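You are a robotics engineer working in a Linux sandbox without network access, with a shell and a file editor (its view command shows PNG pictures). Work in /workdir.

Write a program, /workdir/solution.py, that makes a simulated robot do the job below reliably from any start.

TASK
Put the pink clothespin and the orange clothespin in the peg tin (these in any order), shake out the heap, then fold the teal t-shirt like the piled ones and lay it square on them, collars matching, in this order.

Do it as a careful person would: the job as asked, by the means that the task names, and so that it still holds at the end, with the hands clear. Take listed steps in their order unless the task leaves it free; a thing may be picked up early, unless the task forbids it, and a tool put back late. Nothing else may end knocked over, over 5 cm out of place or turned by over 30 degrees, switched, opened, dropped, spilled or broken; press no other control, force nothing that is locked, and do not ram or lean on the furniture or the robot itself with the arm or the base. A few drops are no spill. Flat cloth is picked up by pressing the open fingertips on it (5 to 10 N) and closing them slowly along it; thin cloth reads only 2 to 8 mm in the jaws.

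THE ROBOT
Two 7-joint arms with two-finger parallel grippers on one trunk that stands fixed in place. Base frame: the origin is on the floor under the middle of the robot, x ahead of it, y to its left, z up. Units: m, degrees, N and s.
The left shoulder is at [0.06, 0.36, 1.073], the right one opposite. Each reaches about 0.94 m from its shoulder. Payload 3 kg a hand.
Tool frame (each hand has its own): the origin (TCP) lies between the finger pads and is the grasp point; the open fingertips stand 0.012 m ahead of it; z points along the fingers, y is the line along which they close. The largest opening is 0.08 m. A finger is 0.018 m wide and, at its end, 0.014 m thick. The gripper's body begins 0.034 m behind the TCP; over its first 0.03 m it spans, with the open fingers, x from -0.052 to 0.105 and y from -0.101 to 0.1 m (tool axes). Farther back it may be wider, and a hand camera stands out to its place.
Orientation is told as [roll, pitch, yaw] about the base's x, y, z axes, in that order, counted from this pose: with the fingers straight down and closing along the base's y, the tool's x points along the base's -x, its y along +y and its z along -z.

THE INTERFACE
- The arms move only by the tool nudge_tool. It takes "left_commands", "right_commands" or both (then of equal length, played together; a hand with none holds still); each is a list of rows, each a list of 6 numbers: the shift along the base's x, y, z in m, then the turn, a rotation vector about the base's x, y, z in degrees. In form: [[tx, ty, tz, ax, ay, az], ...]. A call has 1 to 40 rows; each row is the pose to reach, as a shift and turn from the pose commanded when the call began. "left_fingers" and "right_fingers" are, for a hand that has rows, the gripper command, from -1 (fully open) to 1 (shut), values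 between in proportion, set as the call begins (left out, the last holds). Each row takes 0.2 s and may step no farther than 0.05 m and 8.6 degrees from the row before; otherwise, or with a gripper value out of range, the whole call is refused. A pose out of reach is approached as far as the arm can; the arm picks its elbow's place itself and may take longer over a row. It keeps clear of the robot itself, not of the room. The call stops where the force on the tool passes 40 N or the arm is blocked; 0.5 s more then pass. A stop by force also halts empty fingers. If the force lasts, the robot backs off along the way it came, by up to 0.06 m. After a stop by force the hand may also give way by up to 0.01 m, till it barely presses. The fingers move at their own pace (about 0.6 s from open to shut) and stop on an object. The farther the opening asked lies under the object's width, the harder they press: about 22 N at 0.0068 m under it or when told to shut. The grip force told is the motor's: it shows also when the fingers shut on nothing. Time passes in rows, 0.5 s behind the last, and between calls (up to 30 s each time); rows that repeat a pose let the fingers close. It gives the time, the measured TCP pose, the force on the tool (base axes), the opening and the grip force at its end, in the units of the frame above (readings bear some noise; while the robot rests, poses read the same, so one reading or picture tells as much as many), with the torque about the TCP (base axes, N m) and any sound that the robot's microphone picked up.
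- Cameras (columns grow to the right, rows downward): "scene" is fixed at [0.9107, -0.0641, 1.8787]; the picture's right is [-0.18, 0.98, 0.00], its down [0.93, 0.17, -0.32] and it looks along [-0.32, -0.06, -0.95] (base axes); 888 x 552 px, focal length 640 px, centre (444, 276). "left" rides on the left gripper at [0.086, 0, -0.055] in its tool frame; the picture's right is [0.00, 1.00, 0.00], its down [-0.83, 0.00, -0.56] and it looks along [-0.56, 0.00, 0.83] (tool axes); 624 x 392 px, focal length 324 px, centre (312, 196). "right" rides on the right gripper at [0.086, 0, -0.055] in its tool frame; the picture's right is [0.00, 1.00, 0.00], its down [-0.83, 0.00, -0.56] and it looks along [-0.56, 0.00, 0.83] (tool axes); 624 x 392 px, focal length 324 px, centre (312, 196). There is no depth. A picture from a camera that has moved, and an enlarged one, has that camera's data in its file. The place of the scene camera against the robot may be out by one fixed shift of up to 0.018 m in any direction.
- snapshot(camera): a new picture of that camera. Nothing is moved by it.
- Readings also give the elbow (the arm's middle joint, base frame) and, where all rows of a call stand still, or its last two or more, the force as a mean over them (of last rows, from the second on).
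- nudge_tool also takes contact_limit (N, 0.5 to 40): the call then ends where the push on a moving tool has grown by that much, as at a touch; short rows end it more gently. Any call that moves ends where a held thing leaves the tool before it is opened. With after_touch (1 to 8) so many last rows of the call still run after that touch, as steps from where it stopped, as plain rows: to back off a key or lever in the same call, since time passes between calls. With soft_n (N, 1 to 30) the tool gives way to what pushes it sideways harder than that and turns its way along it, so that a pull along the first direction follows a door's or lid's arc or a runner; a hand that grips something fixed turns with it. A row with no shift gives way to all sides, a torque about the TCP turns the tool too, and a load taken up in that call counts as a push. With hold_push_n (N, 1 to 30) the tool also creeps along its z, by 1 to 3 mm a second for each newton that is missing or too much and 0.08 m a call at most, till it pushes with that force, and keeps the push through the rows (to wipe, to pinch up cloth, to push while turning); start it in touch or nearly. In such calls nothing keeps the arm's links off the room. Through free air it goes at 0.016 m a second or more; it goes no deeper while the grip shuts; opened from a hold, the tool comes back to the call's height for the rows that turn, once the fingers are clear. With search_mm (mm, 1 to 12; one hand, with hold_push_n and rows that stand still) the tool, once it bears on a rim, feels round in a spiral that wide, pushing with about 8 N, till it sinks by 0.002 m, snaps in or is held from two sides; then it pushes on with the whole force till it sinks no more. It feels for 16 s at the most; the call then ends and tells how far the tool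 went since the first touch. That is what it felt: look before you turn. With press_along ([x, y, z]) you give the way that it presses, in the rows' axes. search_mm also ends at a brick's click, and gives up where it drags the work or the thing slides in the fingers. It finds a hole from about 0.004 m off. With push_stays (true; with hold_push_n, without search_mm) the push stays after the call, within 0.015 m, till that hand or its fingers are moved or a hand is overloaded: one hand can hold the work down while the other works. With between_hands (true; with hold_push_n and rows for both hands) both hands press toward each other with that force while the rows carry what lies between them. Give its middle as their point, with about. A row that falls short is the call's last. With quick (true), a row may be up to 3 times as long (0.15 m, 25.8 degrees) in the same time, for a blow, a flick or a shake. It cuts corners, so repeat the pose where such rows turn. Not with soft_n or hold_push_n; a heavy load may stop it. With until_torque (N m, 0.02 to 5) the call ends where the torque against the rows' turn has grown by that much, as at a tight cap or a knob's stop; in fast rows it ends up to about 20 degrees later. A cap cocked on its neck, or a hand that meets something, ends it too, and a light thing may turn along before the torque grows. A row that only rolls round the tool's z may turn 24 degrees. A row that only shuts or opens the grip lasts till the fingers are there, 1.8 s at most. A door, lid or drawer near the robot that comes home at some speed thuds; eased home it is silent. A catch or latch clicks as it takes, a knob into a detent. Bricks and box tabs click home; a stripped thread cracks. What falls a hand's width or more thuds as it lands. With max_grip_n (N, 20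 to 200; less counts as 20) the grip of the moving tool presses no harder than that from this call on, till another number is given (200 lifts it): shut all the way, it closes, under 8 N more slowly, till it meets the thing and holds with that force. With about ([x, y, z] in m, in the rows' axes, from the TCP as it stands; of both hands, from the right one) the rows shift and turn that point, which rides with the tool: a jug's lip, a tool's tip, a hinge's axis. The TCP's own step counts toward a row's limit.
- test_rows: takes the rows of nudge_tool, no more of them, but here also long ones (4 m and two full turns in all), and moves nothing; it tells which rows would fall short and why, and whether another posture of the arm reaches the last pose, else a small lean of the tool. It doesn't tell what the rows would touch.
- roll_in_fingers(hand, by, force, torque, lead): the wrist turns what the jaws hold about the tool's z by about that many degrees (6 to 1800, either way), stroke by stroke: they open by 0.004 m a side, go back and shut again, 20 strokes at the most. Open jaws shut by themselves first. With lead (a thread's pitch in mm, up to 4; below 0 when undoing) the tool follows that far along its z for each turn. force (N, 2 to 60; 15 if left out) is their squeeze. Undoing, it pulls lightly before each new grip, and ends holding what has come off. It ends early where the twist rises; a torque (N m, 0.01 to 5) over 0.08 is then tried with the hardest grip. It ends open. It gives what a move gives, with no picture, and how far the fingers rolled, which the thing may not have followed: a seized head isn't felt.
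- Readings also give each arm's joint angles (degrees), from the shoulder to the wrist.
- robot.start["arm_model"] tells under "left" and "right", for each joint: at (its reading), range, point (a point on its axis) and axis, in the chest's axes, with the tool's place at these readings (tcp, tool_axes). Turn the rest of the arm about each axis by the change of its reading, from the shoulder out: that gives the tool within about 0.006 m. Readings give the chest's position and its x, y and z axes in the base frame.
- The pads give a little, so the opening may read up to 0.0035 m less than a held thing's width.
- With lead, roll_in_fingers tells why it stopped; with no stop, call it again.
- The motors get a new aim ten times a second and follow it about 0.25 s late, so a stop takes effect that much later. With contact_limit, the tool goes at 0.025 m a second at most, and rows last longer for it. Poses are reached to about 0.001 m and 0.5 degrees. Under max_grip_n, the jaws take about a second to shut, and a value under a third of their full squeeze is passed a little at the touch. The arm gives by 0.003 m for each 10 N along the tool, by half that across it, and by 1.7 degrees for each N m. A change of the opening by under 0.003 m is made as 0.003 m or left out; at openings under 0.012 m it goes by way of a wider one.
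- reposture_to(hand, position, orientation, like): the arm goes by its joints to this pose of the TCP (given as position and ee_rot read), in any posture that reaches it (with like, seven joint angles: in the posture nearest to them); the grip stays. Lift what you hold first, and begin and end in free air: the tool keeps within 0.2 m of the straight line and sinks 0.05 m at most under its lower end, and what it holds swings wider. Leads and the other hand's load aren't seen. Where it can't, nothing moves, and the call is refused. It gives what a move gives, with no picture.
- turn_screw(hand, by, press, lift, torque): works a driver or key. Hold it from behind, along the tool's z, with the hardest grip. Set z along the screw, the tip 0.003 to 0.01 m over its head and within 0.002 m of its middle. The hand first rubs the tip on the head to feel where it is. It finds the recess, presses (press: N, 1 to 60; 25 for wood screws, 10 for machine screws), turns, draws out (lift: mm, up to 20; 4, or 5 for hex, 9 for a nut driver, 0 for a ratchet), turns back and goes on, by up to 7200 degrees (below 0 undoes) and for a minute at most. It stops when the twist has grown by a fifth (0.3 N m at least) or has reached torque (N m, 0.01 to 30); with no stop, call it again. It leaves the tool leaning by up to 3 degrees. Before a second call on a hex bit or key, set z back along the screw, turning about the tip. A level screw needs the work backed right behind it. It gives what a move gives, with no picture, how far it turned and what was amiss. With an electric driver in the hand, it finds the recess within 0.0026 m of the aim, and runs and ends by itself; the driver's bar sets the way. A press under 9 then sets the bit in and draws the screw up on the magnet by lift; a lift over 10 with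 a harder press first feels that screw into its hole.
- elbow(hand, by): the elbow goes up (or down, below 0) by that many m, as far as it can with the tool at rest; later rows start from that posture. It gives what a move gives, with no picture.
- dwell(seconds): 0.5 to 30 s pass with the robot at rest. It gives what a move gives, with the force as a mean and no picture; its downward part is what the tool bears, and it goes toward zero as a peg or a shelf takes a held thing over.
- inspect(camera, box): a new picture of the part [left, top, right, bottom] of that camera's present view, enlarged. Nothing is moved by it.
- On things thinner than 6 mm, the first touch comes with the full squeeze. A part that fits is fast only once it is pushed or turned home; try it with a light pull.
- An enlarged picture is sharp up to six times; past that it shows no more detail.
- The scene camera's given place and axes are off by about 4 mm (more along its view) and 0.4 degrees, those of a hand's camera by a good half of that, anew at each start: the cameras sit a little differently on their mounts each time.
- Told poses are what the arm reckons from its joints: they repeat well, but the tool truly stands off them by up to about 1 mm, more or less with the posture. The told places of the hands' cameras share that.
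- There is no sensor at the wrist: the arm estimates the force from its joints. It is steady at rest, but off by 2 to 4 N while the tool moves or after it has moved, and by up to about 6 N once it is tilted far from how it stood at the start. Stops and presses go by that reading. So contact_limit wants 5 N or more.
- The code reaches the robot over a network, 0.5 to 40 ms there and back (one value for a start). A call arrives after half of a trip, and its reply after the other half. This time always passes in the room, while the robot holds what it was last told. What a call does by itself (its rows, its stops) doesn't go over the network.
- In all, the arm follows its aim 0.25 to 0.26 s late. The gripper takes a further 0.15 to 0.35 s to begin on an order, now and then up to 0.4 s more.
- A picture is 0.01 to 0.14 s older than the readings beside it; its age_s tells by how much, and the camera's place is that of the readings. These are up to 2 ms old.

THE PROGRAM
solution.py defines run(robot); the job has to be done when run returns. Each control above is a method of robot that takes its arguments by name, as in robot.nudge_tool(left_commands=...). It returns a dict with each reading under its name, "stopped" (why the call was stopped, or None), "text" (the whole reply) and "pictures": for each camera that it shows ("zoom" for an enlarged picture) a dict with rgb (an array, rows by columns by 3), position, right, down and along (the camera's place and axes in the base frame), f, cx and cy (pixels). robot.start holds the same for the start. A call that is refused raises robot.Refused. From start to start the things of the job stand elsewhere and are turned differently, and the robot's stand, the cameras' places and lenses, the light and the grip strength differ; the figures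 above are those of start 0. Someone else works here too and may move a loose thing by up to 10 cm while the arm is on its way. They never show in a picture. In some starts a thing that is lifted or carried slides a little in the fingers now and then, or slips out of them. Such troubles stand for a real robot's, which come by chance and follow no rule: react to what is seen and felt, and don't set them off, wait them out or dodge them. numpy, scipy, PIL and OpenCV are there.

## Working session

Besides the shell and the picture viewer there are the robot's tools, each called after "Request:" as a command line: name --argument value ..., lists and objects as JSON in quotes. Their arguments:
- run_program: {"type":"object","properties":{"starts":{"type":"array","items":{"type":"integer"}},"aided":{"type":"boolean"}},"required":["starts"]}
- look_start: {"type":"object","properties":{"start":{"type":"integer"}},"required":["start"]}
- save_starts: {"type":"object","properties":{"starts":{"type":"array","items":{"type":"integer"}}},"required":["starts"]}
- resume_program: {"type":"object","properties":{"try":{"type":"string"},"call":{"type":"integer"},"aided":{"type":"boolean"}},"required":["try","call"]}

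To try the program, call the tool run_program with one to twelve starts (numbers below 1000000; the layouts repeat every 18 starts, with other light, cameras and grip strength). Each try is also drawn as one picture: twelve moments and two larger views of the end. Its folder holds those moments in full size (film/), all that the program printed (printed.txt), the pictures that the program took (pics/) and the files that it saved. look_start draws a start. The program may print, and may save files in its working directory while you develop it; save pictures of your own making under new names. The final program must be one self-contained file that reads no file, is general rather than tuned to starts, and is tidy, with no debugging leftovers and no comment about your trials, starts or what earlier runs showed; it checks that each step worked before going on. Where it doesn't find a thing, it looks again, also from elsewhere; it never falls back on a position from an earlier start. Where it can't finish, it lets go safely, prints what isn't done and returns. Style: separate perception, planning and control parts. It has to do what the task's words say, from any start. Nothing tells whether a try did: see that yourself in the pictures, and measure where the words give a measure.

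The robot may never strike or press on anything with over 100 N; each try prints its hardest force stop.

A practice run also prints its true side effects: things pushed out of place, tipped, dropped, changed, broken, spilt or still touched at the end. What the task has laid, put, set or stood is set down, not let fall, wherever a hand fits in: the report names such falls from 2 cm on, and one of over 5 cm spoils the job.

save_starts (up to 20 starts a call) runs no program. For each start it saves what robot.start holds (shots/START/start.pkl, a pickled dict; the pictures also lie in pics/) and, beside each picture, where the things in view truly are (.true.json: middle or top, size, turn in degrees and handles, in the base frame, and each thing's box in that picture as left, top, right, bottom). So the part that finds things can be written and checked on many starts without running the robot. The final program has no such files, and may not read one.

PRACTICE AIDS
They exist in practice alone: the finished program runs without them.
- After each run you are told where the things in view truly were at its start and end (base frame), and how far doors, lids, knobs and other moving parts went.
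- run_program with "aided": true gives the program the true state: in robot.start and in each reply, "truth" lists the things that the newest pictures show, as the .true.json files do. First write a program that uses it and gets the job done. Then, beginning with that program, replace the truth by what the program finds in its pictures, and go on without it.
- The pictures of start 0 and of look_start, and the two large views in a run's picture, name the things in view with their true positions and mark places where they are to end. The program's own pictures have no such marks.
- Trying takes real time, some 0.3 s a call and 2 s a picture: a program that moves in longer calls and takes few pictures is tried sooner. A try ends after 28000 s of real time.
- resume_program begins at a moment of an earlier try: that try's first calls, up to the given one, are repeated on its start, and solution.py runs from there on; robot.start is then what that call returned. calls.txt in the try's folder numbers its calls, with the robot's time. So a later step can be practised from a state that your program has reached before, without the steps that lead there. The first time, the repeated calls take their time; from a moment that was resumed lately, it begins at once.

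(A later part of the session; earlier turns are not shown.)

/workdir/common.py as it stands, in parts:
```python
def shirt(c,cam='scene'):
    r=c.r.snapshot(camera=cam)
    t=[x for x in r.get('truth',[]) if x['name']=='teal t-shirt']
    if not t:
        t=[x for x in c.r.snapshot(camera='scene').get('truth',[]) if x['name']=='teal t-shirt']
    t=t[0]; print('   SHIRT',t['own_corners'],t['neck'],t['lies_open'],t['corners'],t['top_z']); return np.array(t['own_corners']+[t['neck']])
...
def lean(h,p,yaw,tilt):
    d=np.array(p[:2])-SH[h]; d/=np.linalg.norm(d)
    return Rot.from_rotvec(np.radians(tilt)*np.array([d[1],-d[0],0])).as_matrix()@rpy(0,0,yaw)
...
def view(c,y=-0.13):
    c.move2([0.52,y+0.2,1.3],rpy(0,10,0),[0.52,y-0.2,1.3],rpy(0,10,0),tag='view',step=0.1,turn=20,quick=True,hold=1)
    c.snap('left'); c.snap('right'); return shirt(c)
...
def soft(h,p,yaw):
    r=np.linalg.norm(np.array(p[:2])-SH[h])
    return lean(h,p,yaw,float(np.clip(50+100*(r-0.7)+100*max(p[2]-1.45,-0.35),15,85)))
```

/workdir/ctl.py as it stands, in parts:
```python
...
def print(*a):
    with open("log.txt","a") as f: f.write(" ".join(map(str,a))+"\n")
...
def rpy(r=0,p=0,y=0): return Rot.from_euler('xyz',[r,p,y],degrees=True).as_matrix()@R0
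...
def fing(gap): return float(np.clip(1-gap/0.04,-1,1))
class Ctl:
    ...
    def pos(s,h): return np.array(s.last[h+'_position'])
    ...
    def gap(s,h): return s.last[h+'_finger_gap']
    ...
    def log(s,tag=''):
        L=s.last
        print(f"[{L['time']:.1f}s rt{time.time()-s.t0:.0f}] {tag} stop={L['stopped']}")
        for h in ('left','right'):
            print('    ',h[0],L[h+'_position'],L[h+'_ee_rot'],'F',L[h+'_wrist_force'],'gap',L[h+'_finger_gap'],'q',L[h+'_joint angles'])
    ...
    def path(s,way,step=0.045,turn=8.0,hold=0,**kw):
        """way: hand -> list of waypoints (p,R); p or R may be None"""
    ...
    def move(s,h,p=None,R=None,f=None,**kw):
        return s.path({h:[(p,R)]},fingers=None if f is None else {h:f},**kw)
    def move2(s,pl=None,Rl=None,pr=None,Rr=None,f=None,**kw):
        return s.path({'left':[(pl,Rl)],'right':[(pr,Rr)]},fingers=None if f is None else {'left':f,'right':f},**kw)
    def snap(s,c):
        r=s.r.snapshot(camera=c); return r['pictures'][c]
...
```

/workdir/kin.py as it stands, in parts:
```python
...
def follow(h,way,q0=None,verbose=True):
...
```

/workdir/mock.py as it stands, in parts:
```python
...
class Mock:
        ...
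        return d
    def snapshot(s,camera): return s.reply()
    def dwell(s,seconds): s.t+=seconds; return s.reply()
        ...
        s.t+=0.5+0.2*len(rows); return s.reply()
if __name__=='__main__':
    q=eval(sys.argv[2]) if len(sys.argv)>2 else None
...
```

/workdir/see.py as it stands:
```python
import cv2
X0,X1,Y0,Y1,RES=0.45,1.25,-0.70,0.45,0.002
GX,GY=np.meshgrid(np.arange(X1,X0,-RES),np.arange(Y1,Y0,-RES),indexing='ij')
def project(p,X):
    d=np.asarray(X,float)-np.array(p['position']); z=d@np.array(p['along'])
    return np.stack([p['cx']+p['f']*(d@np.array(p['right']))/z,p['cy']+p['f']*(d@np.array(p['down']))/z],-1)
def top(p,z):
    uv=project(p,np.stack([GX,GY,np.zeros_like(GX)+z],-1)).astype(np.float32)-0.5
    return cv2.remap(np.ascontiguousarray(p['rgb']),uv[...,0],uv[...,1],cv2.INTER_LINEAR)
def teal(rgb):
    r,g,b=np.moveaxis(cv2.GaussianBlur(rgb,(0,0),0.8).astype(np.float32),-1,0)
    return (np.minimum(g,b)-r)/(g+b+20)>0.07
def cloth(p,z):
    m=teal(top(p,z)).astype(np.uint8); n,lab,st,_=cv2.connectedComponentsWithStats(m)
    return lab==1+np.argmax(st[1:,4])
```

View /workdir/tmp/b.jpg

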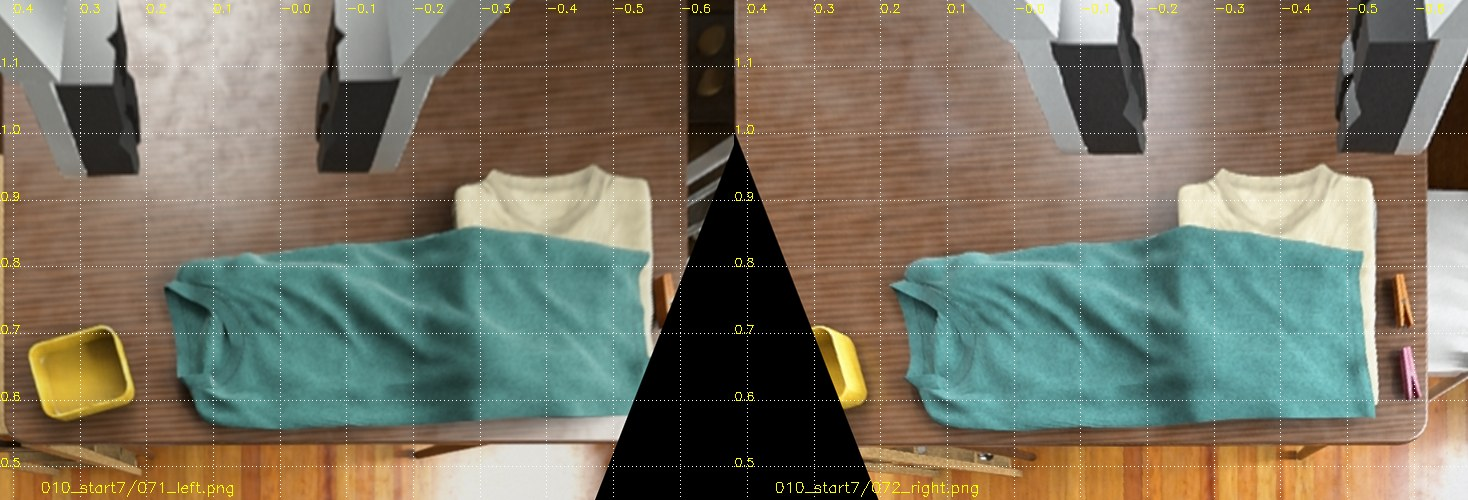

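View /workdir/tmp/a.jpg

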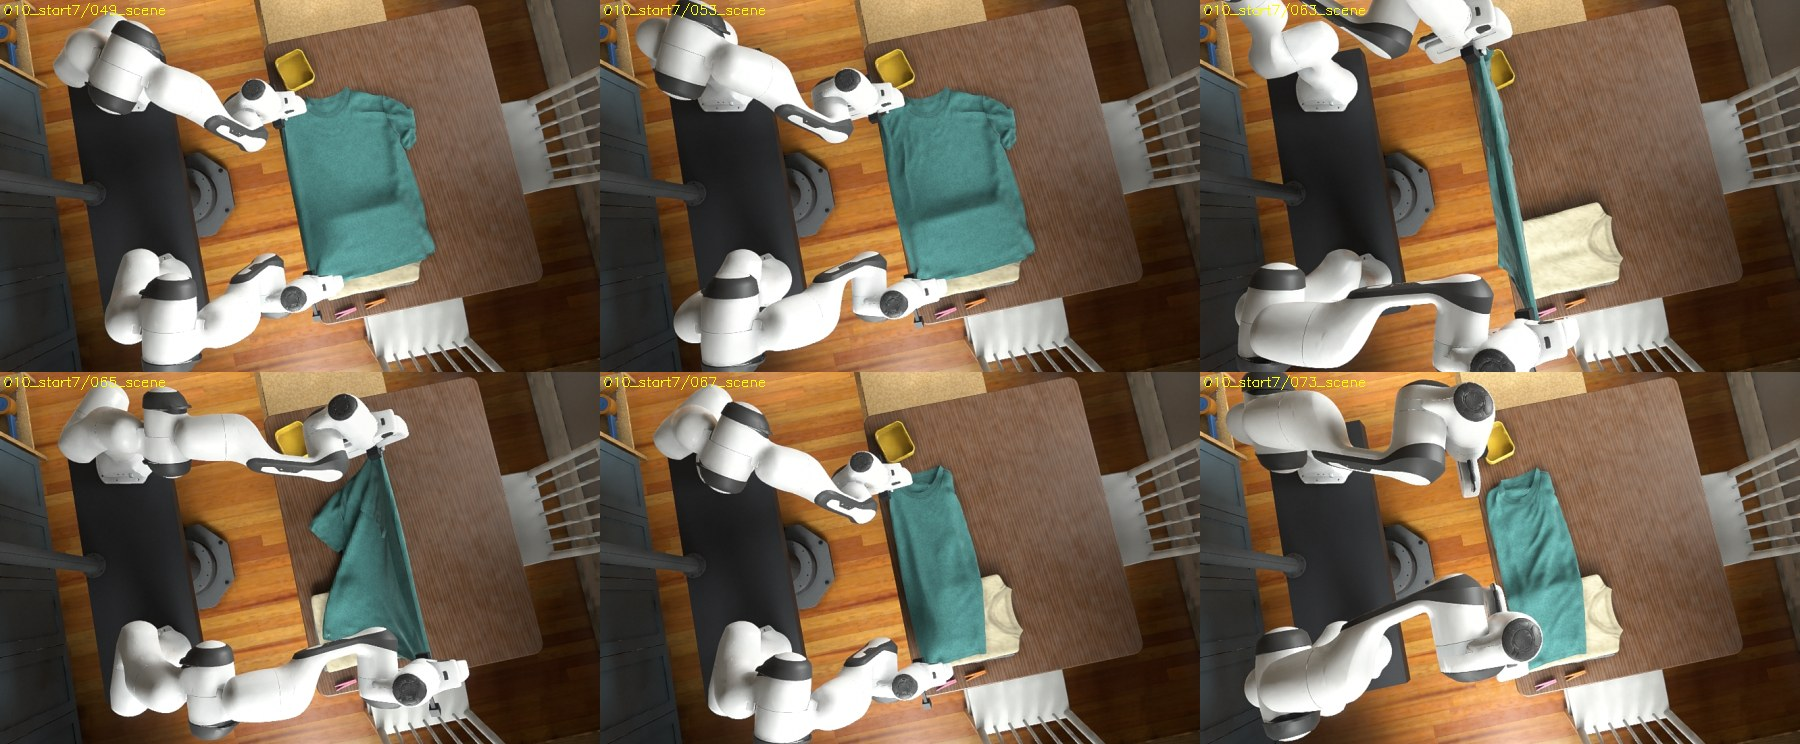

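```bash
cd /workdir; grep -B1 -A2 -E 'fling|split' runs/008_start7/log.txt | grep -v SHIRT | cut -c1-170; cat > chain.py <<'EOF'
import numpy as np
def sim(start,rows,L,floor,dtrow=0.2,tau=0.1,cq=1.5,cl=0.3,mu=0.6,tail=0.5,N=18,dt=0.002,trace=False):
    """batch over leading axis: rows (B,K,2), start (B,2); scalars may be (B,)"""
    rows=np.asarray(rows,float); B,K,_=rows.shape; start=np.broadcast_to(np.asarray(start,float),(B,2))
    f=lambda a:np.broadcast_to(np.asarray(a,float),(B,)).copy()
    L,dtrow,tau,cq,cl,mu=map(f,(L,dtrow,tau,cq,cl,mu)); l=(L/N)[:,None]
    X=start[:,None,:]+np.stack([np.zeros((B,N+1)),-l*np.arange(N+1)],-1); V=np.zeros_like(X)
    W=np.concatenate([start[:,None],rows],1); h1=start.copy(); h2=start.copy(); out=[]; ar=np.arange(B)
    for k in range(int(((dtrow*K).max()+tail)/dt)):
        s=np.minimum(k*dt/dtrow,K-1e-9); i=s.astype(int); aim=W[ar,i]+(W[ar,i+1]-W[ar,i])*(s-i)[:,None]
        h1+=(aim-h1)*(dt/tau*2)[:,None]; h2+=(h1-h2)*(dt/tau*2)[:,None]
        T=np.gradient(X,axis=1); T/=np.linalg.norm(T,axis=2,keepdims=True)+1e-9; n=np.stack([-T[...,1],T[...,0]],-1); vn=(V*n).sum(-1,keepdims=True)
        V+=dt*(-cq[:,None,None]*vn*abs(vn)*n-cl[:,None,None]*V); V[...,1]-=9.81*dt
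        P=X+V*dt; P[:,0]=h2
        for it in range(8):
            for a in (0,1):
                d=P[:,a+1::2]-P[:,a:-1:2]; r=np.linalg.norm(d,axis=2,keepdims=True)+1e-12; c=d*(1-l[...,None]/r)/2
                P[:,a:-1:2]+=c; P[:,a+1::2]-=c; P[:,0]=h2
        pen=np.maximum(floor(P[...,0])-P[...,1],0); pen[:,0]=0; P[...,1]+=pen
        dx=P[...,0]-X[...,0]; P[...,0]-=np.clip(dx,-mu[:,None]*pen,mu[:,None]*pen)
        V=(P-X)/dt; X=P
        if trace and k%25==0: out.append(X.copy())
    return (X,np.array(out)) if trace else X
pile=lambda x:np.where(x<0.55,0,np.interp(x,[0.55,0.57,0.94,0.99],[0.75,0.789,0.789,0.75]))
table=lambda x:np.where(x<0.55,0,0.75)
if __name__=='__main__':
    T=[[(0.53,1.36),(0.67,1.36),(0.80,1.34),(0.85,1.21),(0.85,1.07),(0.80,0.95),(0.80,0.95)],
       [(0.53,1.36),(0.67,1.36),(0.80,1.36),(0.84,1.33),(0.82,1.20),(0.78,1.07),(0.74,0.95)],
       [(0.53,1.36),(0.67,1.36),(0.80,1.36),(0.82,1.23),(0.78,1.10),(0.72,0.98),(0.72,0.98)]]
    import itertools
    C=list(itertools.product((0.2,0.25,0.3),(0.1,0.2),(0.5,1.5,4),(0.2,1.0)))
    A=np.repeat(np.array(C),3,0); R=np.array(T*len(C))
    a=sim((0.4,1.36),R,0.44,pile,*A.T)[:,-1,0].reshape(-1,3); b=sim((0.4,1.36),R,0.54,table,*A.T)[:,-1,0].reshape(-1,3)
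    for c,x,y in zip(C,a,b): print(c,x.round(2),y.round(2))
EOF
time python3 chain.py
```

```text
[59.4s rt188] fling stop=None
     l [0.7987, 0.1223, 0.9502] [21.8, -6.8, -91.5] F [0.8, -4.3, -0.6] gap 0.0032 q [43.6, 42.8, -31.6, 87.6, 34.2, 34.9, -91.8]
     r [0.7999, -0.4648, 0.95] [-19.4, 2.7, 89.6] F [-1.4, 2.1, 0.4] gap 0.0027 q [-14.3, 33.8, 7.1, 95.0, -6.9, 32.0, -93.9]
--
[68.6s rt326] fling stop=None
     l [0.738, 0.1232, 0.9489] [16.8, -5.6, -90.7] F [1.2, -2.3, 1.2] gap 0.003 q [55.5, 37.8, -41.4, 99.1, 37.7, 38.0, -93.2]
     r [0.7398, -0.4648, 0.9523] [-15.1, 2.6, 89.9] F [-0.6, 1.6, 1.4] gap 0.0027 q [-17.3, 25.4, 9.0, 106.9, -7.1, 32.8, -94.4]
--
[77.9s rt405] fling stop=None
     l [0.7184, 0.1224, 0.9793] [14.8, -5.0, -90.8] F [-0.9, -1.3, 0.7] gap 0.0027 q [62.6, 35.1, -49.0, 101.4, 37.5, 43.2, -92.8]
     r [0.7187, -0.4652, 0.9804] [-15.0, 2.4, 89.6] F [0.1, 2.4, 0.3] gap 0.0025 q [-21.3, 19.9, 12.8, 111.0, -7.4, 34.5, -94.1]
(0.2, 0.1, 0.5, 0.2) [1.08 0.97 0.98] [0.98 1.07 1.01]
(0.2, 0.1, 0.5, 1.0) [1.04 0.99 0.99] [0.88 1.03 0.95]
(0.2, 0.1, 1.5, 0.2) [1.03 0.99 0.99] [0.87 1.02 0.95]
(0.2, 0.1, 1.5, 1.0) [0.9  0.99 0.96] [0.76 0.95 0.79]
(0.2, 0.1, 4, 0.2) [0.8  0.95 0.84] [0.72 0.89 0.74]
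(0.2, 0.1, 4, 1.0) [0.77 0.93 0.79] [0.69 0.85 0.71]
(0.2, 0.2, 0.5, 0.2) [1.04 0.97 0.97] [0.89 1.06 0.94]
(0.2, 0.2, 0.5, 1.0) [1.02 0.98 0.98] [0.82 1.   0.84]
(0.2, 0.2, 1.5, 0.2) [1.   0.98 0.98] [0.81 1.   0.84]
(0.2, 0.2, 1.5, 1.0) [0.86 0.97 0.89] [0.77 0.91 0.79]
(0.2, 0.2, 4, 0.2) [0.8  0.93 0.82] [0.73 0.86 0.76]
(0.2, 0.2, 4, 1.0) [0.77 0.92 0.79] [0.7  0.82 0.72]
(0.25, 0.1, 0.5, 0.2) [1.   0.9  0.95] [0.99 1.01 1.  ]
(0.25, 0.1, 0.5, 1.0) [0.98 0.92 0.96] [0.88 1.   0.94]
(0.25, 0.1, 1.5, 0.2) [0.97 0.93 0.96] [0.89 1.   0.92]
(0.25, 0.1, 1.5, 1.0) [0.94 0.94 0.94] [0.84 0.97 0.86]
(0.25, 0.1, 4, 0.2) [0.87 0.91 0.91] [0.79 0.94 0.84]
(0.25, 0.1, 4, 1.0) [0.85 0.9  0.87] [0.76 0.9  0.78]
(0.25, 0.2, 0.5, 0.2) [0.98 0.88 0.95] [0.95 1.   0.98]
(0.25, 0.2, 0.5, 1.0) [0.95 0.88 0.95] [0.89 0.98 0.91]
(0.25, 0.2, 1.5, 0.2) [0.95 0.89 0.95] [0.89 0.98 0.91]
(0.25, 0.2, 1.5, 1.0) [0.92 0.89 0.9 ] [0.84 0.94 0.86]
(0.25, 0.2, 4, 0.2) [0.88 0.89 0.9 ] [0.79 0.92 0.82]
(0.25, 0.2, 4, 1.0) [0.84 0.9  0.87] [0.76 0.88 0.78]
(0.3, 0.1, 0.5, 0.2) [0.92 0.83 0.89] [0.96 0.92 0.95]
(0.3, 0.1, 0.5, 1.0) [0.91 0.87 0.9 ] [0.91 0.93 0.94]
(0.3, 0.1, 1.5, 0.2) [0.92 0.86 0.9 ] [0.92 0.93 0.94]
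(0.3, 0.1, 1.5, 1.0) [0.91 0.88 0.9 ] [0.87 0.92 0.9 ]
(0.3, 0.1, 4, 0.2) [0.91 0.88 0.89] [0.84 0.92 0.86]
(0.3, 0.1, 4, 1.0) [0.88 0.88 0.88] [0.81 0.89 0.83]
(0.3, 0.2, 0.5, 0.2) [0.89 0.79 0.86] [0.94 0.9  0.94]
(0.3, 0.2, 0.5, 1.0) [0.87 0.82 0.88] [0.89 0.91 0.91]
(0.3, 0.2, 1.5, 0.2) [0.88 0.82 0.88] [0.9  0.91 0.92]
(0.3, 0.2, 1.5, 1.0) [0.89 0.84 0.87] [0.85 0.9  0.88]
(0.3, 0.2, 4, 0.2) [0.89 0.86 0.86] [0.83 0.89 0.85]
(0.3, 0.2, 4, 1.0) [0.87 0.86 0.87] [0.8  0.89 0.82]
real	0m3.353s
user	0m3.364s
sys	0m0.042s
```

```bash
cd /workdir; cat > opt.py <<'EOF'
from chain import *
import sys
rng=np.random.default_rng(0)
ENS=np.array([(0.2,0.1,1.5,1.0,0.6),(0.2,0.2,1.5,1.0,0.4),(0.2,0.15,3,0.4,0.6),(0.23,0.15,1,0.5,0.8),(0.2,0.1,0.7,0.4,0.5)])
mode=sys.argv[1]
if mode=='packet':
    CASES=[(0.37,pile)]; end=np.array([0.60,0.82]); xmax=lambda z:np.interp(z,[0.8,0.95,1.25,1.4],[0.66,0.73,0.73,0.68]); zlo=1.19; step=0.135
    mean=np.array([(0.35,1.2),(0.48,1.2),(0.61,1.2),(0.73,1.18),(0.73,1.06),(0.70,0.95),(0.66,0.86)])
else:
    CASES=[(0.54,table),(0.44,pile)]; end=np.array([0.62,0.82]); xmax=lambda z:np.interp(z,[0.8,0.95,1.25,1.4],[0.84,0.9,0.9,0.85]); zlo=1.33; step=0.135
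    mean=np.array([(0.4,1.36),(0.53,1.36),(0.67,1.36),(0.80,1.36),(0.84,1.33),(0.82,1.20),(0.78,1.07),(0.74,0.95),(0.7,0.87)])
def fix(W):
    W[:,0,0]=np.maximum(W[:,0,0],0.36); W[:,0,1]=np.clip(W[:,0,1],zlo,1.45)
    for k in range(1,W.shape[1]):
        W[:,k,1]=np.clip(W[:,k,1],0.83,1.45); W[:,k,0]=np.minimum(W[:,k,0],xmax(W[:,k,1]))
        d=W[:,k]-W[:,k-1]; r=np.linalg.norm(d,axis=1,keepdims=True); W[:,k]=W[:,k-1]+d*np.minimum(1,step/(r+1e-9))
    return W
def score(W):
    B=len(W); tailr=W[:,-1:]+(end-W[:,-1:])*np.array([0.25,0.5,0.75,1])[None,:,None]
    R=np.repeat(np.concatenate([W[:,1:],tailr],1),len(ENS),0); S=np.repeat(W[:,0],len(ENS),0); A=np.tile(ENS,(B,1)); out=[]
    for L,fl in CASES:
        X,tr=sim(S,R,L,fl,*A.T,tail=0.3,trace=True,dt=0.003,N=14)
        down=(tr[:,:,-1,1]<fl(tr[:,:,-1,0])+0.004)&(tr[:,:,-1,0]>0.56)
        far=np.where(down,tr[:,:,-1,0],0).max(0)
        out.append(np.stack([X[:,-1,0]-end[0]-L,far-end[0]-L],-1).reshape(B,len(ENS),2))
    return np.concatenate(out,1)
sd=np.full(mean.shape,0.04)
for it in range(14):
    W=fix(mean+sd*rng.standard_normal((90,)+mean.shape)); W[0]=fix(mean[None].copy())[0]
    o=score(W); v=3*np.minimum(o[...,0],0)+np.minimum(o[...,1],0.1); s=v.mean(1)+0.5*v.min(1); k=np.argsort(-s)[:12]
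    if it==0: print('init',o[0].T.round(2))
    mean=W[k].mean(0); sd=W[k].std(0)+0.006
print(mean.round(3).tolist()); print(score(fix(mean[None].copy()))[0].T.round(2))
EOF
python3 opt.py packet > tmp/o1 & python3 opt.py shirt > tmp/o2; wait; cat tmp/o1 tmp/o2
```

```text
init [[-0.23 -0.26 -0.27 -0.17 -0.15]
 [-0.23 -0.25 -0.27 -0.17 -0.14]]
[[0.432, 1.203], [0.444, 1.214], [0.568, 1.174], [0.697, 1.143], [0.722, 1.26], [0.725, 1.129], [0.722, 0.999]]
[[-0.06 -0.1  -0.09 -0.11 -0.07]
 [-0.05 -0.1  -0.09 -0.1  -0.03]]
init [[-0.21 -0.25 -0.26 -0.17 -0.09 -0.07 -0.09 -0.09 -0.11 -0.08]
 [-0.21 -0.25 -0.26 -0.14 -0.05 -0.06 -0.08 -0.08 -0.1  -0.07]]
[[0.534, 1.348], [0.424, 1.313], [0.519, 1.374], [0.647, 1.34], [0.777, 1.314], [0.845, 1.42], [0.876, 1.307], [0.883, 1.174], [0.827, 1.055]]
[[-0.13 -0.14 -0.15 -0.09 -0.06 -0.04 -0.06 -0.06 -0.11 -0.05]
 [-0.13 -0.14 -0.15 -0.07 -0.01 -0.04 -0.06 -0.06 -0.1  -0.04]]
```

```bash
cd /workdir; sed -i 's/mean=np.array(\[(0.35,1.2),(0.48,1.2),(0.61,1.2),(0.73,1.18),(0.73,1.06),(0.70,0.95),(0.66,0.86)\])/mean=np.array([(0.70,1.22),(0.57,1.22),(0.44,1.22),(0.40,1.22),(0.53,1.22),(0.66,1.22),(0.73,1.2),(0.73,1.07),(0.70,0.95)])/; s/mean=np.array(\[(0.4,1.36),(0.53,1.36),(0.67,1.36),(0.80,1.36),(0.84,1.33),(0.82,1.20),(0.78,1.07),(0.74,0.95),(0.7,0.87)\])/mean=np.array([(0.8,1.36),(0.67,1.36),(0.54,1.36),(0.43,1.36),(0.56,1.36),(0.69,1.36),(0.82,1.36),(0.87,1.3),(0.86,1.17),(0.82,1.04),(0.77,0.93)])/; s/range(14)/range(22)/; s/step=0.135/step=0.142/g' opt.py; python3 opt.py packet > tmp/o1 & python3 opt.py shirt > tmp/o2; wait; cat tmp/o1 tmp/o2
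```

```text
init [[-0.08 -0.12 -0.18 -0.07 -0.05]
 [-0.08 -0.12 -0.18 -0.07  0.01]]
[[0.698, 1.24], [0.716, 1.219], [0.593, 1.203], [0.478, 1.15], [0.546, 1.223], [0.672, 1.177], [0.719, 1.261], [0.718, 1.16], [0.726, 1.021]]
[[-0.05 -0.08 -0.09 -0.09 -0.09]
 [-0.03 -0.07 -0.08 -0.06 -0.02]]
init [[-0.25 -0.26 -0.33 -0.07 -0.02 -0.02 -0.02 -0.06 -0.08 -0.03]
 [-0.23 -0.26 -0.3  -0.07  0.05 -0.   -0.02 -0.06 -0.07 -0.01]]
[[0.791, 1.386], [0.826, 1.364], [0.833, 1.35], [0.715, 1.321], [0.587, 1.289], [0.624, 1.382], [0.738, 1.316], [0.869, 1.282], [0.847, 1.412], [0.88, 1.277], [0.894, 1.139]]
[[-0.02 -0.07 -0.1  -0.05 -0.09 -0.02 -0.05 -0.05 -0.09 -0.05]
 [-0.01 -0.07 -0.09 -0.02  0.07  0.01 -0.05 -0.04 -0.08 -0.  ]]
```

```bash
cd /workdir; cat > t.py <<'EOF'
from chain import *
import cv2
def draw(W,L,fl,A):
    W=np.array(W); X,tr=sim(W[0],W[None,1:],L,fl,*A,trace=True,tail=0.3)
    im=np.full((420,560,3),255,np.uint8); f=lambda P:np.stack([(P[...,0]-0.1)*500,(1.5-P[...,1])*500],-1).astype(np.int32)
    xs=np.arange(0.55,1.2,0.005); cv2.polylines(im,[f(np.stack([xs,fl(xs)],-1))],False,(0,0,0))
    for i,x in enumerate(tr[:,0]): cv2.polylines(im,[f(x)],False,(int(255*i/len(tr)),0,int(255-255*i/len(tr))),1,cv2.LINE_AA)
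    return im
a=[(0.70,1.22),(0.57,1.22),(0.44,1.22),(0.40,1.22),(0.53,1.22),(0.66,1.22),(0.73,1.2),(0.73,1.07),(0.70,0.95),(0.66,0.9),(0.62,0.85),(0.6,0.82)]
b=[[0.698, 1.24], [0.716, 1.219], [0.593, 1.203], [0.478, 1.15], [0.546, 1.223], [0.672, 1.177], [0.719, 1.261], [0.718, 1.16], [0.726, 1.021],(0.69,0.95),(0.65,0.88),(0.6,0.82)]
c=[(0.72,1.22),(0.58,1.22),(0.44,1.22),(0.46,1.22),(0.60,1.22),(0.73,1.18),(0.73,1.04),(0.69,0.92),(0.65,0.86),(0.6,0.82)]
cv2.imwrite('tmp/a.png',np.hstack([draw(w,0.37,pile,(0.2,0.12,1.5,0.7,0.6)) for w in (a,b,c)]))
EOF
python3 t.py
```

```text
(no output)
```

View /workdir/tmp/a.png

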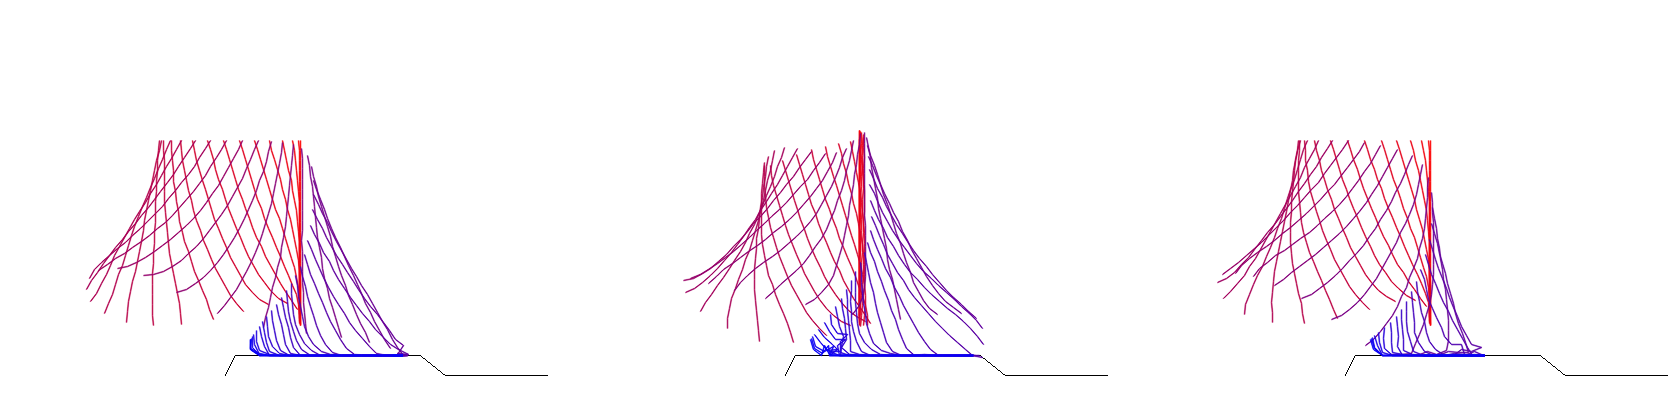

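```bash
cd /workdir; cat > t.py <<'EOF'
from chain import *
import itertools
ENS=np.array([(0.2,0.1,1.5,1.0,0.6),(0.2,0.2,1.5,1.0,0.4),(0.2,0.15,3,0.4,0.6),(0.23,0.15,1,0.5,0.8),(0.2,0.1,0.7,0.4,0.5)])
xm=0.80; C=[];W=[]
for back,fw,z0,drop in itertools.product(([0,0,0,0],[0,0,-.14,-.28],[0,-.14,-.28,-.42],[0,-.14,-.28,-.35],[0,-.14,-.28,-.28],[0,-.1,-.2,-.28]),(0,),(1.19,1.23),([0,.14,.28],[.05,.19,.33],[0,.07,.21],[0,0,.14],[.1,.24,.34],[-.05,.09,.23])):
  for extra in (0,0.03,0.07):
    if back==[0,0,0,0]: back2=[-.42]*4
    else: back2=back
    x=[xm+b for b in back2]; n=0
    while x[-1]<xm-extra-1e-6: x.append(min(x[-1]+0.14,xm-extra))
    w=[(a,z0) for a in x]+[(xm,z0-drop[0]),(xm,z0-drop[1]),(xm-0.03,z0-drop[2])]
    e=np.array(w[-1]); w+=[tuple(e+(np.array([0.6,0.82])-e)*t) for t in (0.25,0.5,0.75,1)]
    w=[w[0]]*(15-len(w))+w; C.append((back2,z0,drop,extra)); W.append(w)
W=np.array(W); B=len(W)
X,tr=sim(np.repeat(W[:,0],5,0),np.repeat(W[:,1:],5,0),0.37,pile,*np.tile(ENS,(B,1)).T,trace=True,dt=0.003,N=14)
down=(tr[:,:,-1,1]<pile(tr[:,:,-1,0])+0.004)&(tr[:,:,-1,0]>0.56); far=np.where(down,tr[:,:,-1,0],0).max(0).reshape(B,5); tip=X[:,-1,0].reshape(B,5)
for k in np.argsort(-(tip.mean(1)+far.mean(1)+tip.min(1)))[:8]: print(C[k],tip[k].round(2),far[k].round(2))
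for k in [k for k in np.argsort(-(tip.mean(1)+far.mean(1)+tip.min(1))) if C[k][0][0]!=0][:3]: print(C[k],tip[k].round(2),far[k].round(2))
EOF
python3 t.py
```

```text
([0, -0.1, -0.2, -0.28], 1.19, [-0.05, 0.09, 0.23], 0) [0.96 0.96 0.96 0.96 0.96] [1.01 0.98 0.98 0.97 1.04]
([0, -0.1, -0.2, -0.28], 1.23, [0, 0.14, 0.28], 0) [0.96 0.96 0.96 0.96 0.96] [1.01 0.98 0.98 0.97 1.03]
([0, 0, -0.14, -0.28], 1.19, [-0.05, 0.09, 0.23], 0) [0.96 0.96 0.96 0.96 0.95] [1.01 0.99 0.98 0.99 1.02]
([0, -0.14, -0.28, -0.28], 1.23, [0, 0.14, 0.28], 0) [0.96 0.96 0.96 0.95 0.96] [1.01 0.98 0.98 0.96 1.03]
([0, -0.1, -0.2, -0.28], 1.19, [-0.05, 0.09, 0.23], 0.03) [0.96 0.96 0.96 0.96 0.96] [1.   0.96 0.96 0.97 1.03]
([0, -0.14, -0.28, -0.28], 1.19, [-0.05, 0.09, 0.23], 0) [0.96 0.96 0.96 0.95 0.96] [1.01 0.98 0.98 0.95 1.  ]
([0, -0.14, -0.28, -0.28], 1.19, [-0.05, 0.09, 0.23], 0.03) [0.96 0.96 0.96 0.95 0.96] [1.   0.98 0.96 0.95 1.03]
([0, 0, -0.14, -0.28], 1.23, [0, 0.14, 0.28], 0) [0.96 0.96 0.94 0.96 0.96] [1.01 0.98 0.94 0.99 1.04]
([-0.42, -0.42, -0.42, -0.42], 1.19, [-0.05, 0.09, 0.23], 0) [0.96 0.95 0.95 0.91 0.96] [0.98 0.95 0.96 0.93 0.98]
([-0.42, -0.42, -0.42, -0.42], 1.23, [0, 0.14, 0.28], 0) [0.96 0.94 0.95 0.91 0.96] [0.97 0.95 0.95 0.93 0.98]
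([-0.42, -0.42, -0.42, -0.42], 1.19, [0, 0.14, 0.28], 0) [0.96 0.95 0.91 0.91 0.96] [0.99 0.96 0.93 0.95 1.  ]
```

```bash
cd /workdir; cat > exp.py <<'EOF'
def pin2(c,P,R,gap=0.03):
    c.path({h:[(np.array(P[h])+[0,0,0.10],R[h]),(np.array(P[h])+[0,0,0.03],R[h])] for h in P},fingers={h:fing(gap) for h in P},tag='above')
    assert not c.last['stopped']
    for h in P: c.move(h,np.array(P[h])+[0,0,0.006],contact_limit=6,tag='touch')
    c.path({h:[(None,None)] for h in P},fingers={h:1 for h in P},tag='close')
    assert all(c.gap(h)>0.001 for h in P)
def tl(yaw,t): return rpy(0,0,yaw)@Rot.from_euler('y',t,degrees=True).as_matrix()
def sidefold(c):
    l,r=c.pos('left'),c.pos('right')
    c.move2([0.565,l[1],0.775],None,[0.58,r[1],0.812],None,tag='lower')
    c.move2(f=fing(0.035),tag='open')
    c.move2([0.55,l[1],0.88],None,[0.56,r[1],0.91],None,tag='up')
    K=shirt(c)
    hem=(K[0]+K[1])[:2]/2; n=K[4][:2]; v=(n-hem)/np.linalg.norm(n-hem); u=np.array([-v[1],v[0]])
    P={'left':np.r_[n+0.143*u-0.04*v,0.75],'right':np.r_[hem+0.143*u+0.012*v,0.789]}; print(P)
    pin2(c,P,{'left':rpy(0,0,-90),'right':rpy(0,0,90)})
    yl,yr=P['left'][1]+0.005,P['right'][1]+0.005
    def both(x,h,dz=0.015):
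        a=np.array([x,yl,0.75+h]); b=np.array([x,yr,0.75+dz+h]); return (a,soft('left',a,-90)),(b,soft('right',b,90))
    def goto(*L,hold=0,**k):
        c.path({'left':[both(*w)[0] for w in L],'right':[both(*w)[1] for w in L]},hold=hold,tag='goto',**k)
    goto((0.66,0.15,0.035),(0.70,0.35),(0.60,0.53))
    a,b=both(0.60,0.53)
    c.move2(a[0]+[0,0.04,0],None,b[0]-[0,0.04,0],None,contact_limit=5,tag='taut')
    d=c.pos('left')[1]-c.pos('right')[1]-0.022; yr=yl-d; print('d',d)
    goto((0.60,0.50),(0.76,0.35),(0.91,0.335),step=0.035); shirt(c); c.snap('left'); c.snap('right')
    goto((0.88,0.31),(0.61,0.05,0.03),(0.585,0.025,0.037),step=0.035); shirt(c)
    c.move2(f=fing(0.035),tag='open')
    goto((0.56,0.12))
    return view(c)
def pair(l,phi,d,tilt=None):
    l=np.array(l,float); r=l+d*np.array([np.sin(np.radians(phi)),-np.cos(np.radians(phi)),0])
    return (l,soft('left',l,phi-90) if tilt is None else lean('left',l,phi-90,tilt)),(r,soft('right',r,phi+90))
def run(robot):
    c=Ctl(robot)
    K=sidefold(c)
    yc=K[4][1]+0.015-0.375
    xs=GX[cloth(c.snap('left'),0.76)&(abs(GY-yc)<0.01)] if hasattr(robot,'inspect') else np.array([0.58,0.86])
    xn,xf=xs.min(),min(xs.max(),0.88); print('cross',yc,xn,xf)
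    P={'left':[xn+0.018,yc,0.75],'right':[xf-0.018,yc,0.75]}; R={'left':tl(0,-15),'right':tl(180,15)}
    c.path({'left':[([0.52,0.07,1.05],R['left'])],'right':[([0.72,-0.3,1.05],tl(90,0))]},quick=True,step=0.1,turn=22,tag='turn')
    c.path({'left':[([0.58,-0.05,0.9],R['left'])],'right':[([0.82,-0.22,0.9],R['right'])]},quick=True,step=0.1,turn=22,tag='turn')
    pin2(c,P,R,0.035); shirt(c)
    d=P['right'][0]-P['left'][0]
    def play(L,tag,path=True,**k):
        w=[pair(*a) for a in L]; W={'left':[a[0] for a in w],'right':[a[1] for a in w]}
        (c.path(W,tag=tag,**k) if path else c.rows(W,tag=tag,**k)); shirt(c)
    l=P['left']
    play([([l[0],yc+0.01,0.95],90,d,20),([l[0],yc+0.03,1.19],90,d,25)],'lift')
    play([([0.50,-0.11,1.20],45,d,30),([0.39,-0.12,1.20],-11,d,40)],'rotate',hold=3)
    sw=lambda x,z,t:([x,-0.2-(x-0.8)*0.2,z],-11,d,t)
    play([sw(0.525,1.2,47),sw(0.66,1.2,54),sw(0.795,1.2,60),sw(0.797,1.22,62),sw(0.797,1.09,58),sw(0.77,0.96,50)],'swing',False,quick=True)
    play([([0.66,-0.24,0.87],-3,d,38),([0.585,-0.262,0.815],2,d,25)],'drag',step=0.035)
    c.move2(f=fing(0.035),tag='open')
    play([([0.55,-0.262,0.9],2,d,25)],'up')
    view(c,-0.25)
EOF
cat ctl.py common.py see.py exp.py > solution.py; sed -i 's/def snapshot(s,camera): return s.reply()/def snapshot(s,camera): return s.reply()/' mock.py; python3 mock.py 7 '[[56.7, 32.1, -23.7, 129.4, 59.0, 10.4, -109.5],[-18.6, 19.2, 4.3, 143.6, -12.2, 2.4, -92.9]]'; grep -A2 -E 'rotate|swing|drag|lift' tmp/log.txt | sed 's/np.float64//g' | cut -c1-260 | grep -v SHIRT | sed 's/\[(.*gap//'
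```

```text
call 14 left short 0.000 dq 38 [0.52 0.07 1.3 ] [ 92.  29. -89.  72.  32. 115.  13.]
call 23 left short 0.001 dq 57 [ 0.77  -0.194  0.96 ] [ 45.  61.  -9.  60.  21.   9. -76.]
call 23 right short 0.000 dq 41 [ 0.723 -0.433  0.96 ] [-52.  32.  50. 110. -38.  39. -61.]
call 27 left short 0.000 dq 25 [ 0.52 -0.05  1.3 ] [ 61.  32. -44.  43.  29. 119.  33.]
call 27 right short 0.000 dq 51 [ 0.52 -0.45  1.3 ] [-98. -28.  65.  90.  21. 110. -32.]
time 40.900000000000006
[29.7s rt0] lift stop=None
     l  0.003 q [(97.0), (38.0), (-76.0), (85.0), (46.0), (62.0), (19.0)]
     r  0.003 q [(-15.0), (39.0), (48.0), (70.0), (-38.0), (49.0), (-147.0)]
--
[33.6s rt0] rotate stop=None
     l  0.003 q [(164.0), (35.0), (-117.0), (126.0), (56.0), (39.0), (-83.0)]
     r  0.003 q [(-41.0), (-69.0), (23.0), (150.0), (29.0), (84.0), (-109.0)]
--
[35.3s rt0] swing stop=None
     l  0.003 q [(45.0), (61.0), (-9.0), (60.0), (21.0), (9.0), (-76.0)]
     r  0.003 q [(-52.0), (32.0), (50.0), (110.0), (-38.0), (39.0), (-61.0)]
--
[37.4s rt0] drag stop=None
     l  0.003 q [(62.0), (60.0), (-15.0), (75.0), (25.0), (24.0), (-53.0)]
     r  0.003 q [(-57.0), (32.0), (35.0), (130.0), (-61.0), (16.0), (-62.0)]
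```

```bash
cd /workdir; grep -A2 -E 'goto' runs/008_start7/log.txt | grep -E '^\[|^ +[lr] ' | sed 's/F \[.*gap//' | cut -c1-130; cat > t.py <<'EOF'
from kin import *
import re
exec(open('common.py').read())
L=open('runs/008_start7/log.txt').read().split('\n')
Q=[[eval(L[i+k].split(' q ')[1]) for k in (1,2)] for i,l in enumerate(L) if 'goto' in l]
T=[[(0.53,1.36),(0.67,1.36),(0.80,1.34),(0.85,1.21),(0.85,1.07),(0.80,0.95)],
               [(0.53,1.36),(0.67,1.36),(0.80,1.36),(0.84,1.33),(0.82,1.20),(0.78,1.07),(0.74,0.95)],
               [(0.53,1.36),(0.67,1.36),(0.80,1.36),(0.82,1.23),(0.78,1.10),(0.72,0.98)]]
for t,q0 in zip(T,Q[0::2]):
  for h,y,yaw,q in zip(('left','right'),(0.122,-0.465),(-90,90),q0):
    o=[]
    for x,z in t:
        q2=follow(h,[([x,y,z],soft(h,[x,y,z],yaw))],q,False); d=np.abs(q2-q); o.append('%d(j%d)'%(d.max(),d.argmax()+1)); q=q2
    print(h,o,q.round())
EOF
python3 t.py
```

```text
[57.0s rt153] goto stop=None
     l [0.3995, 0.1228, 1.3598] [12.7, -8.2, -90.9]  0.0032 q [65.4, -32.9, -19.1, 109.6, -14.1, 87.0, -43.2]
     r [0.3999, -0.4652, 1.3596] [-14.3, 4.4, 89.6]  0.003 q [-19.3, -39.5, 1.2, 116.4, 1.1, 88.2, -108.4]
[61.3s rt221] goto stop=None
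     l [0.5588, 0.1235, 0.795] [14.1, -6.3, -90.9]  0.003 q [47.9, 30.0, -15.7, 131.2, 47.9, 6.6, -101.9]
     r [0.56, -0.4655, 0.8251] [-14.8, 3.1, 89.5]  0.0027 q [-17.2, 19.1, 3.1, 143.8, -11.9, 2.1, -92.5]
[66.3s rt293] goto stop=None
     l [0.3996, 0.123, 1.3607] [12.7, -8.3, -90.8]  0.003 q [73.7, -34.7, -23.9, 109.3, -18.1, 88.2, -39.6]
     r [0.3994, -0.4657, 1.36] [-14.1, 4.4, 89.5]  0.0027 q [-22.3, -39.6, 2.8, 116.2, 2.4, 88.5, -109.7]
[70.4s rt344] goto stop=None
     l [0.559, 0.1222, 0.7946] [14.0, -6.4, -90.9]  0.003 q [56.7, 32.1, -23.7, 129.4, 59.0, 10.4, -109.5]
     r [0.5599, -0.4666, 0.8249] [-14.6, 2.9, 89.8]  0.0027 q [-18.6, 19.2, 4.3, 143.6, -12.2, 2.4, -92.9]
[75.4s rt383] goto stop=None
     l [0.3995, 0.1225, 1.3607] [12.7, -8.6, -90.8]  0.003 q [80.4, -36.6, -27.4, 109.1, -21.5, 89.3, -36.6]
     r [0.3996, -0.4657, 1.3592] [-14.1, 4.4, 89.5]  0.0025 q [-25.4, -39.7, 4.6, 116.4, 4.0, 88.5, -111.2]
[79.7s rt421] goto stop=None
     l [0.5595, 0.1225, 0.7948] [14.1, -6.0, -90.7]  0.0027 q [61.0, 33.5, -27.8, 128.9, 62.3, 12.2, -111.1]
     r [0.5587, -0.4652, 0.8246] [-14.4, 3.2, 89.6]  0.0025 q [-19.1, 19.1, 4.3, 143.6, -16.0, 2.8, -89.3]
[82.7s rt438] goto stop=None
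     l [0.5398, 0.1229, 0.9203] [13.7, -6.4, -90.8]  0.0398 q [88.7, 14.9, -59.1, 138.9, 32.0, 21.0, -86.7]
     r [0.5402, -0.4672, 0.9198] [-14.3, 3.2, 89.6]  0.0395 q [-29.1, 1.3, 16.3, 148.4, -1.2, 15.7, -101.7]
left ['14(j6)', '18(j2)', '25(j5)', '12(j2)', '7(j2)', '17(j4)'] [ 44.  43. -32.  87.  34.  35. -92.]
right ['17(j2)', '19(j6)', '19(j2)', '12(j2)', '7(j2)', '16(j4)'] [-14.  34.   7.  95.  -7.  32. -94.]
left ['14(j6)', '20(j2)', '32(j5)', '7(j2)', '12(j4)', '11(j4)', '12(j4)'] [ 55.  38. -41.  98.  37.  39. -93.]
right ['17(j2)', '19(j6)', '19(j2)', '7(j2)', '10(j4)', '10(j4)', '14(j4)'] [-18.  26.  10. 107.  -8.  33. -94.]
left ['14(j3)', '25(j3)', '39(j5)', '6(j2)', '9(j4)', '18(j4)'] [ 63.  36. -50. 101.  39.  45. -93.]
right ['17(j2)', '19(j6)', '19(j2)', '6(j2)', '8(j4)', '20(j4)'] [-22.  20.  14. 111.  -8.  35. -94.]
```

```bash
cd /workdir; cp exp.py exp_fold.py; cat > exp_t.py <<'EOF'
def run(robot):
    import json
    c=Ctl(robot); rng=np.random.default_rng(1); out=[]
    c.move2([0.55,0.3,1.25],rpy(0,0,0),[0.45,-0.5,1.25],rpy(0,0,0))
    for k in range(70):
        p0,Ra=c.cmd['left']; n=int(rng.choice([1,1,3]))
        for _ in range(200):
            d=rng.normal(size=3); d*=rng.choice([0.0,0.1,0.145,0.145])/np.linalg.norm(d); rv=rng.normal(size=3); rv*=rng.choice([0,0,12,24])/np.linalg.norm(rv)
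            p=p0+n*d; R=Rot.from_rotvec(n*rv,degrees=True).as_matrix()@Ra
            if 0.35<p[0]<0.85 and 0<p[1]<0.5 and 1.05<p[2]<1.4 and R[2,2]<-0.6 and R[0,2]>-0.1 and R[1,1]>0 and (d.any() or rv.any()): break
        else: continue
        q0=c.last['left_joint angles']; t0=c.last['time']
        rows=[(p0+i*d,Rot.from_rotvec(i*rv,degrees=True).as_matrix()@Ra) for i in range(1,n+1)]
        c.rows({'left':rows},quick=True)
        out.append(dict(n=n,d=float(np.linalg.norm(d)),a=float(np.linalg.norm(rv)),q0=q0,q1=c.last['left_joint angles'],dt=c.last['time']-t0,rows=[(a.tolist(),b.tolist()) for a,b in rows],stop=c.last['stopped']))
    json.dump(out,open('t.json','w'))
EOF
cat ctl.py common.py exp_t.py > solution.py
```

```text
(no output)
```

Request:
run_program --starts '[7]' --aided true

```text
start 7: the program ran to its end; ended at 92 s after 71 calls; force stops 0; side effects: none; picture: runs/011_start7/film.png
truly, at the start (base frame, m): pink clothespin middle [0.642, -0.59, 0.758], turned -80.0 degrees; peg tin inside top [0.639, 0.294, 0.754], turned -74.0 degrees; orange clothespin middle [0.75, -0.579, 0.758], turned -81.0 degrees; teal t-shirt middle [0.724, 0.005, 0.791], its own corners (two of the hem, then the upper outer ends) [[0.629, -0.008, 0.759], [0.732, 0.027, 0.751], [0.638, -0.102, 0.758], [0.649, 0.069, 0.751]], the middle of its top edge [0.83, -0.029, 0.754], 12% lying open; folded beige t-shirt middle [0.762, -0.393, 0.779], turned -88.0 degrees; folded grey t-shirt middle [0.769, -0.4, 0.759], turned -91.0 degrees
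truly, at the end (base frame, m): pink clothespin middle [0.642, -0.59, 0.758], turned -80.0 degrees; peg tin inside top [0.639, 0.294, 0.754], turned -74.0 degrees; orange clothespin middle [0.75, -0.579, 0.758], turned -81.0 degrees; teal t-shirt middle [0.724, 0.005, 0.791], its own corners (two of the hem, then the upper outer ends) [[0.629, -0.008, 0.759], [0.732, 0.027, 0.751], [0.638, -0.102, 0.758], [0.649, 0.069, 0.751]], the middle of its top edge [0.83, -0.029, 0.754], 12% lying open; peg tin middle [0.639, 0.294, 0.767], turned -74.0 degrees
```

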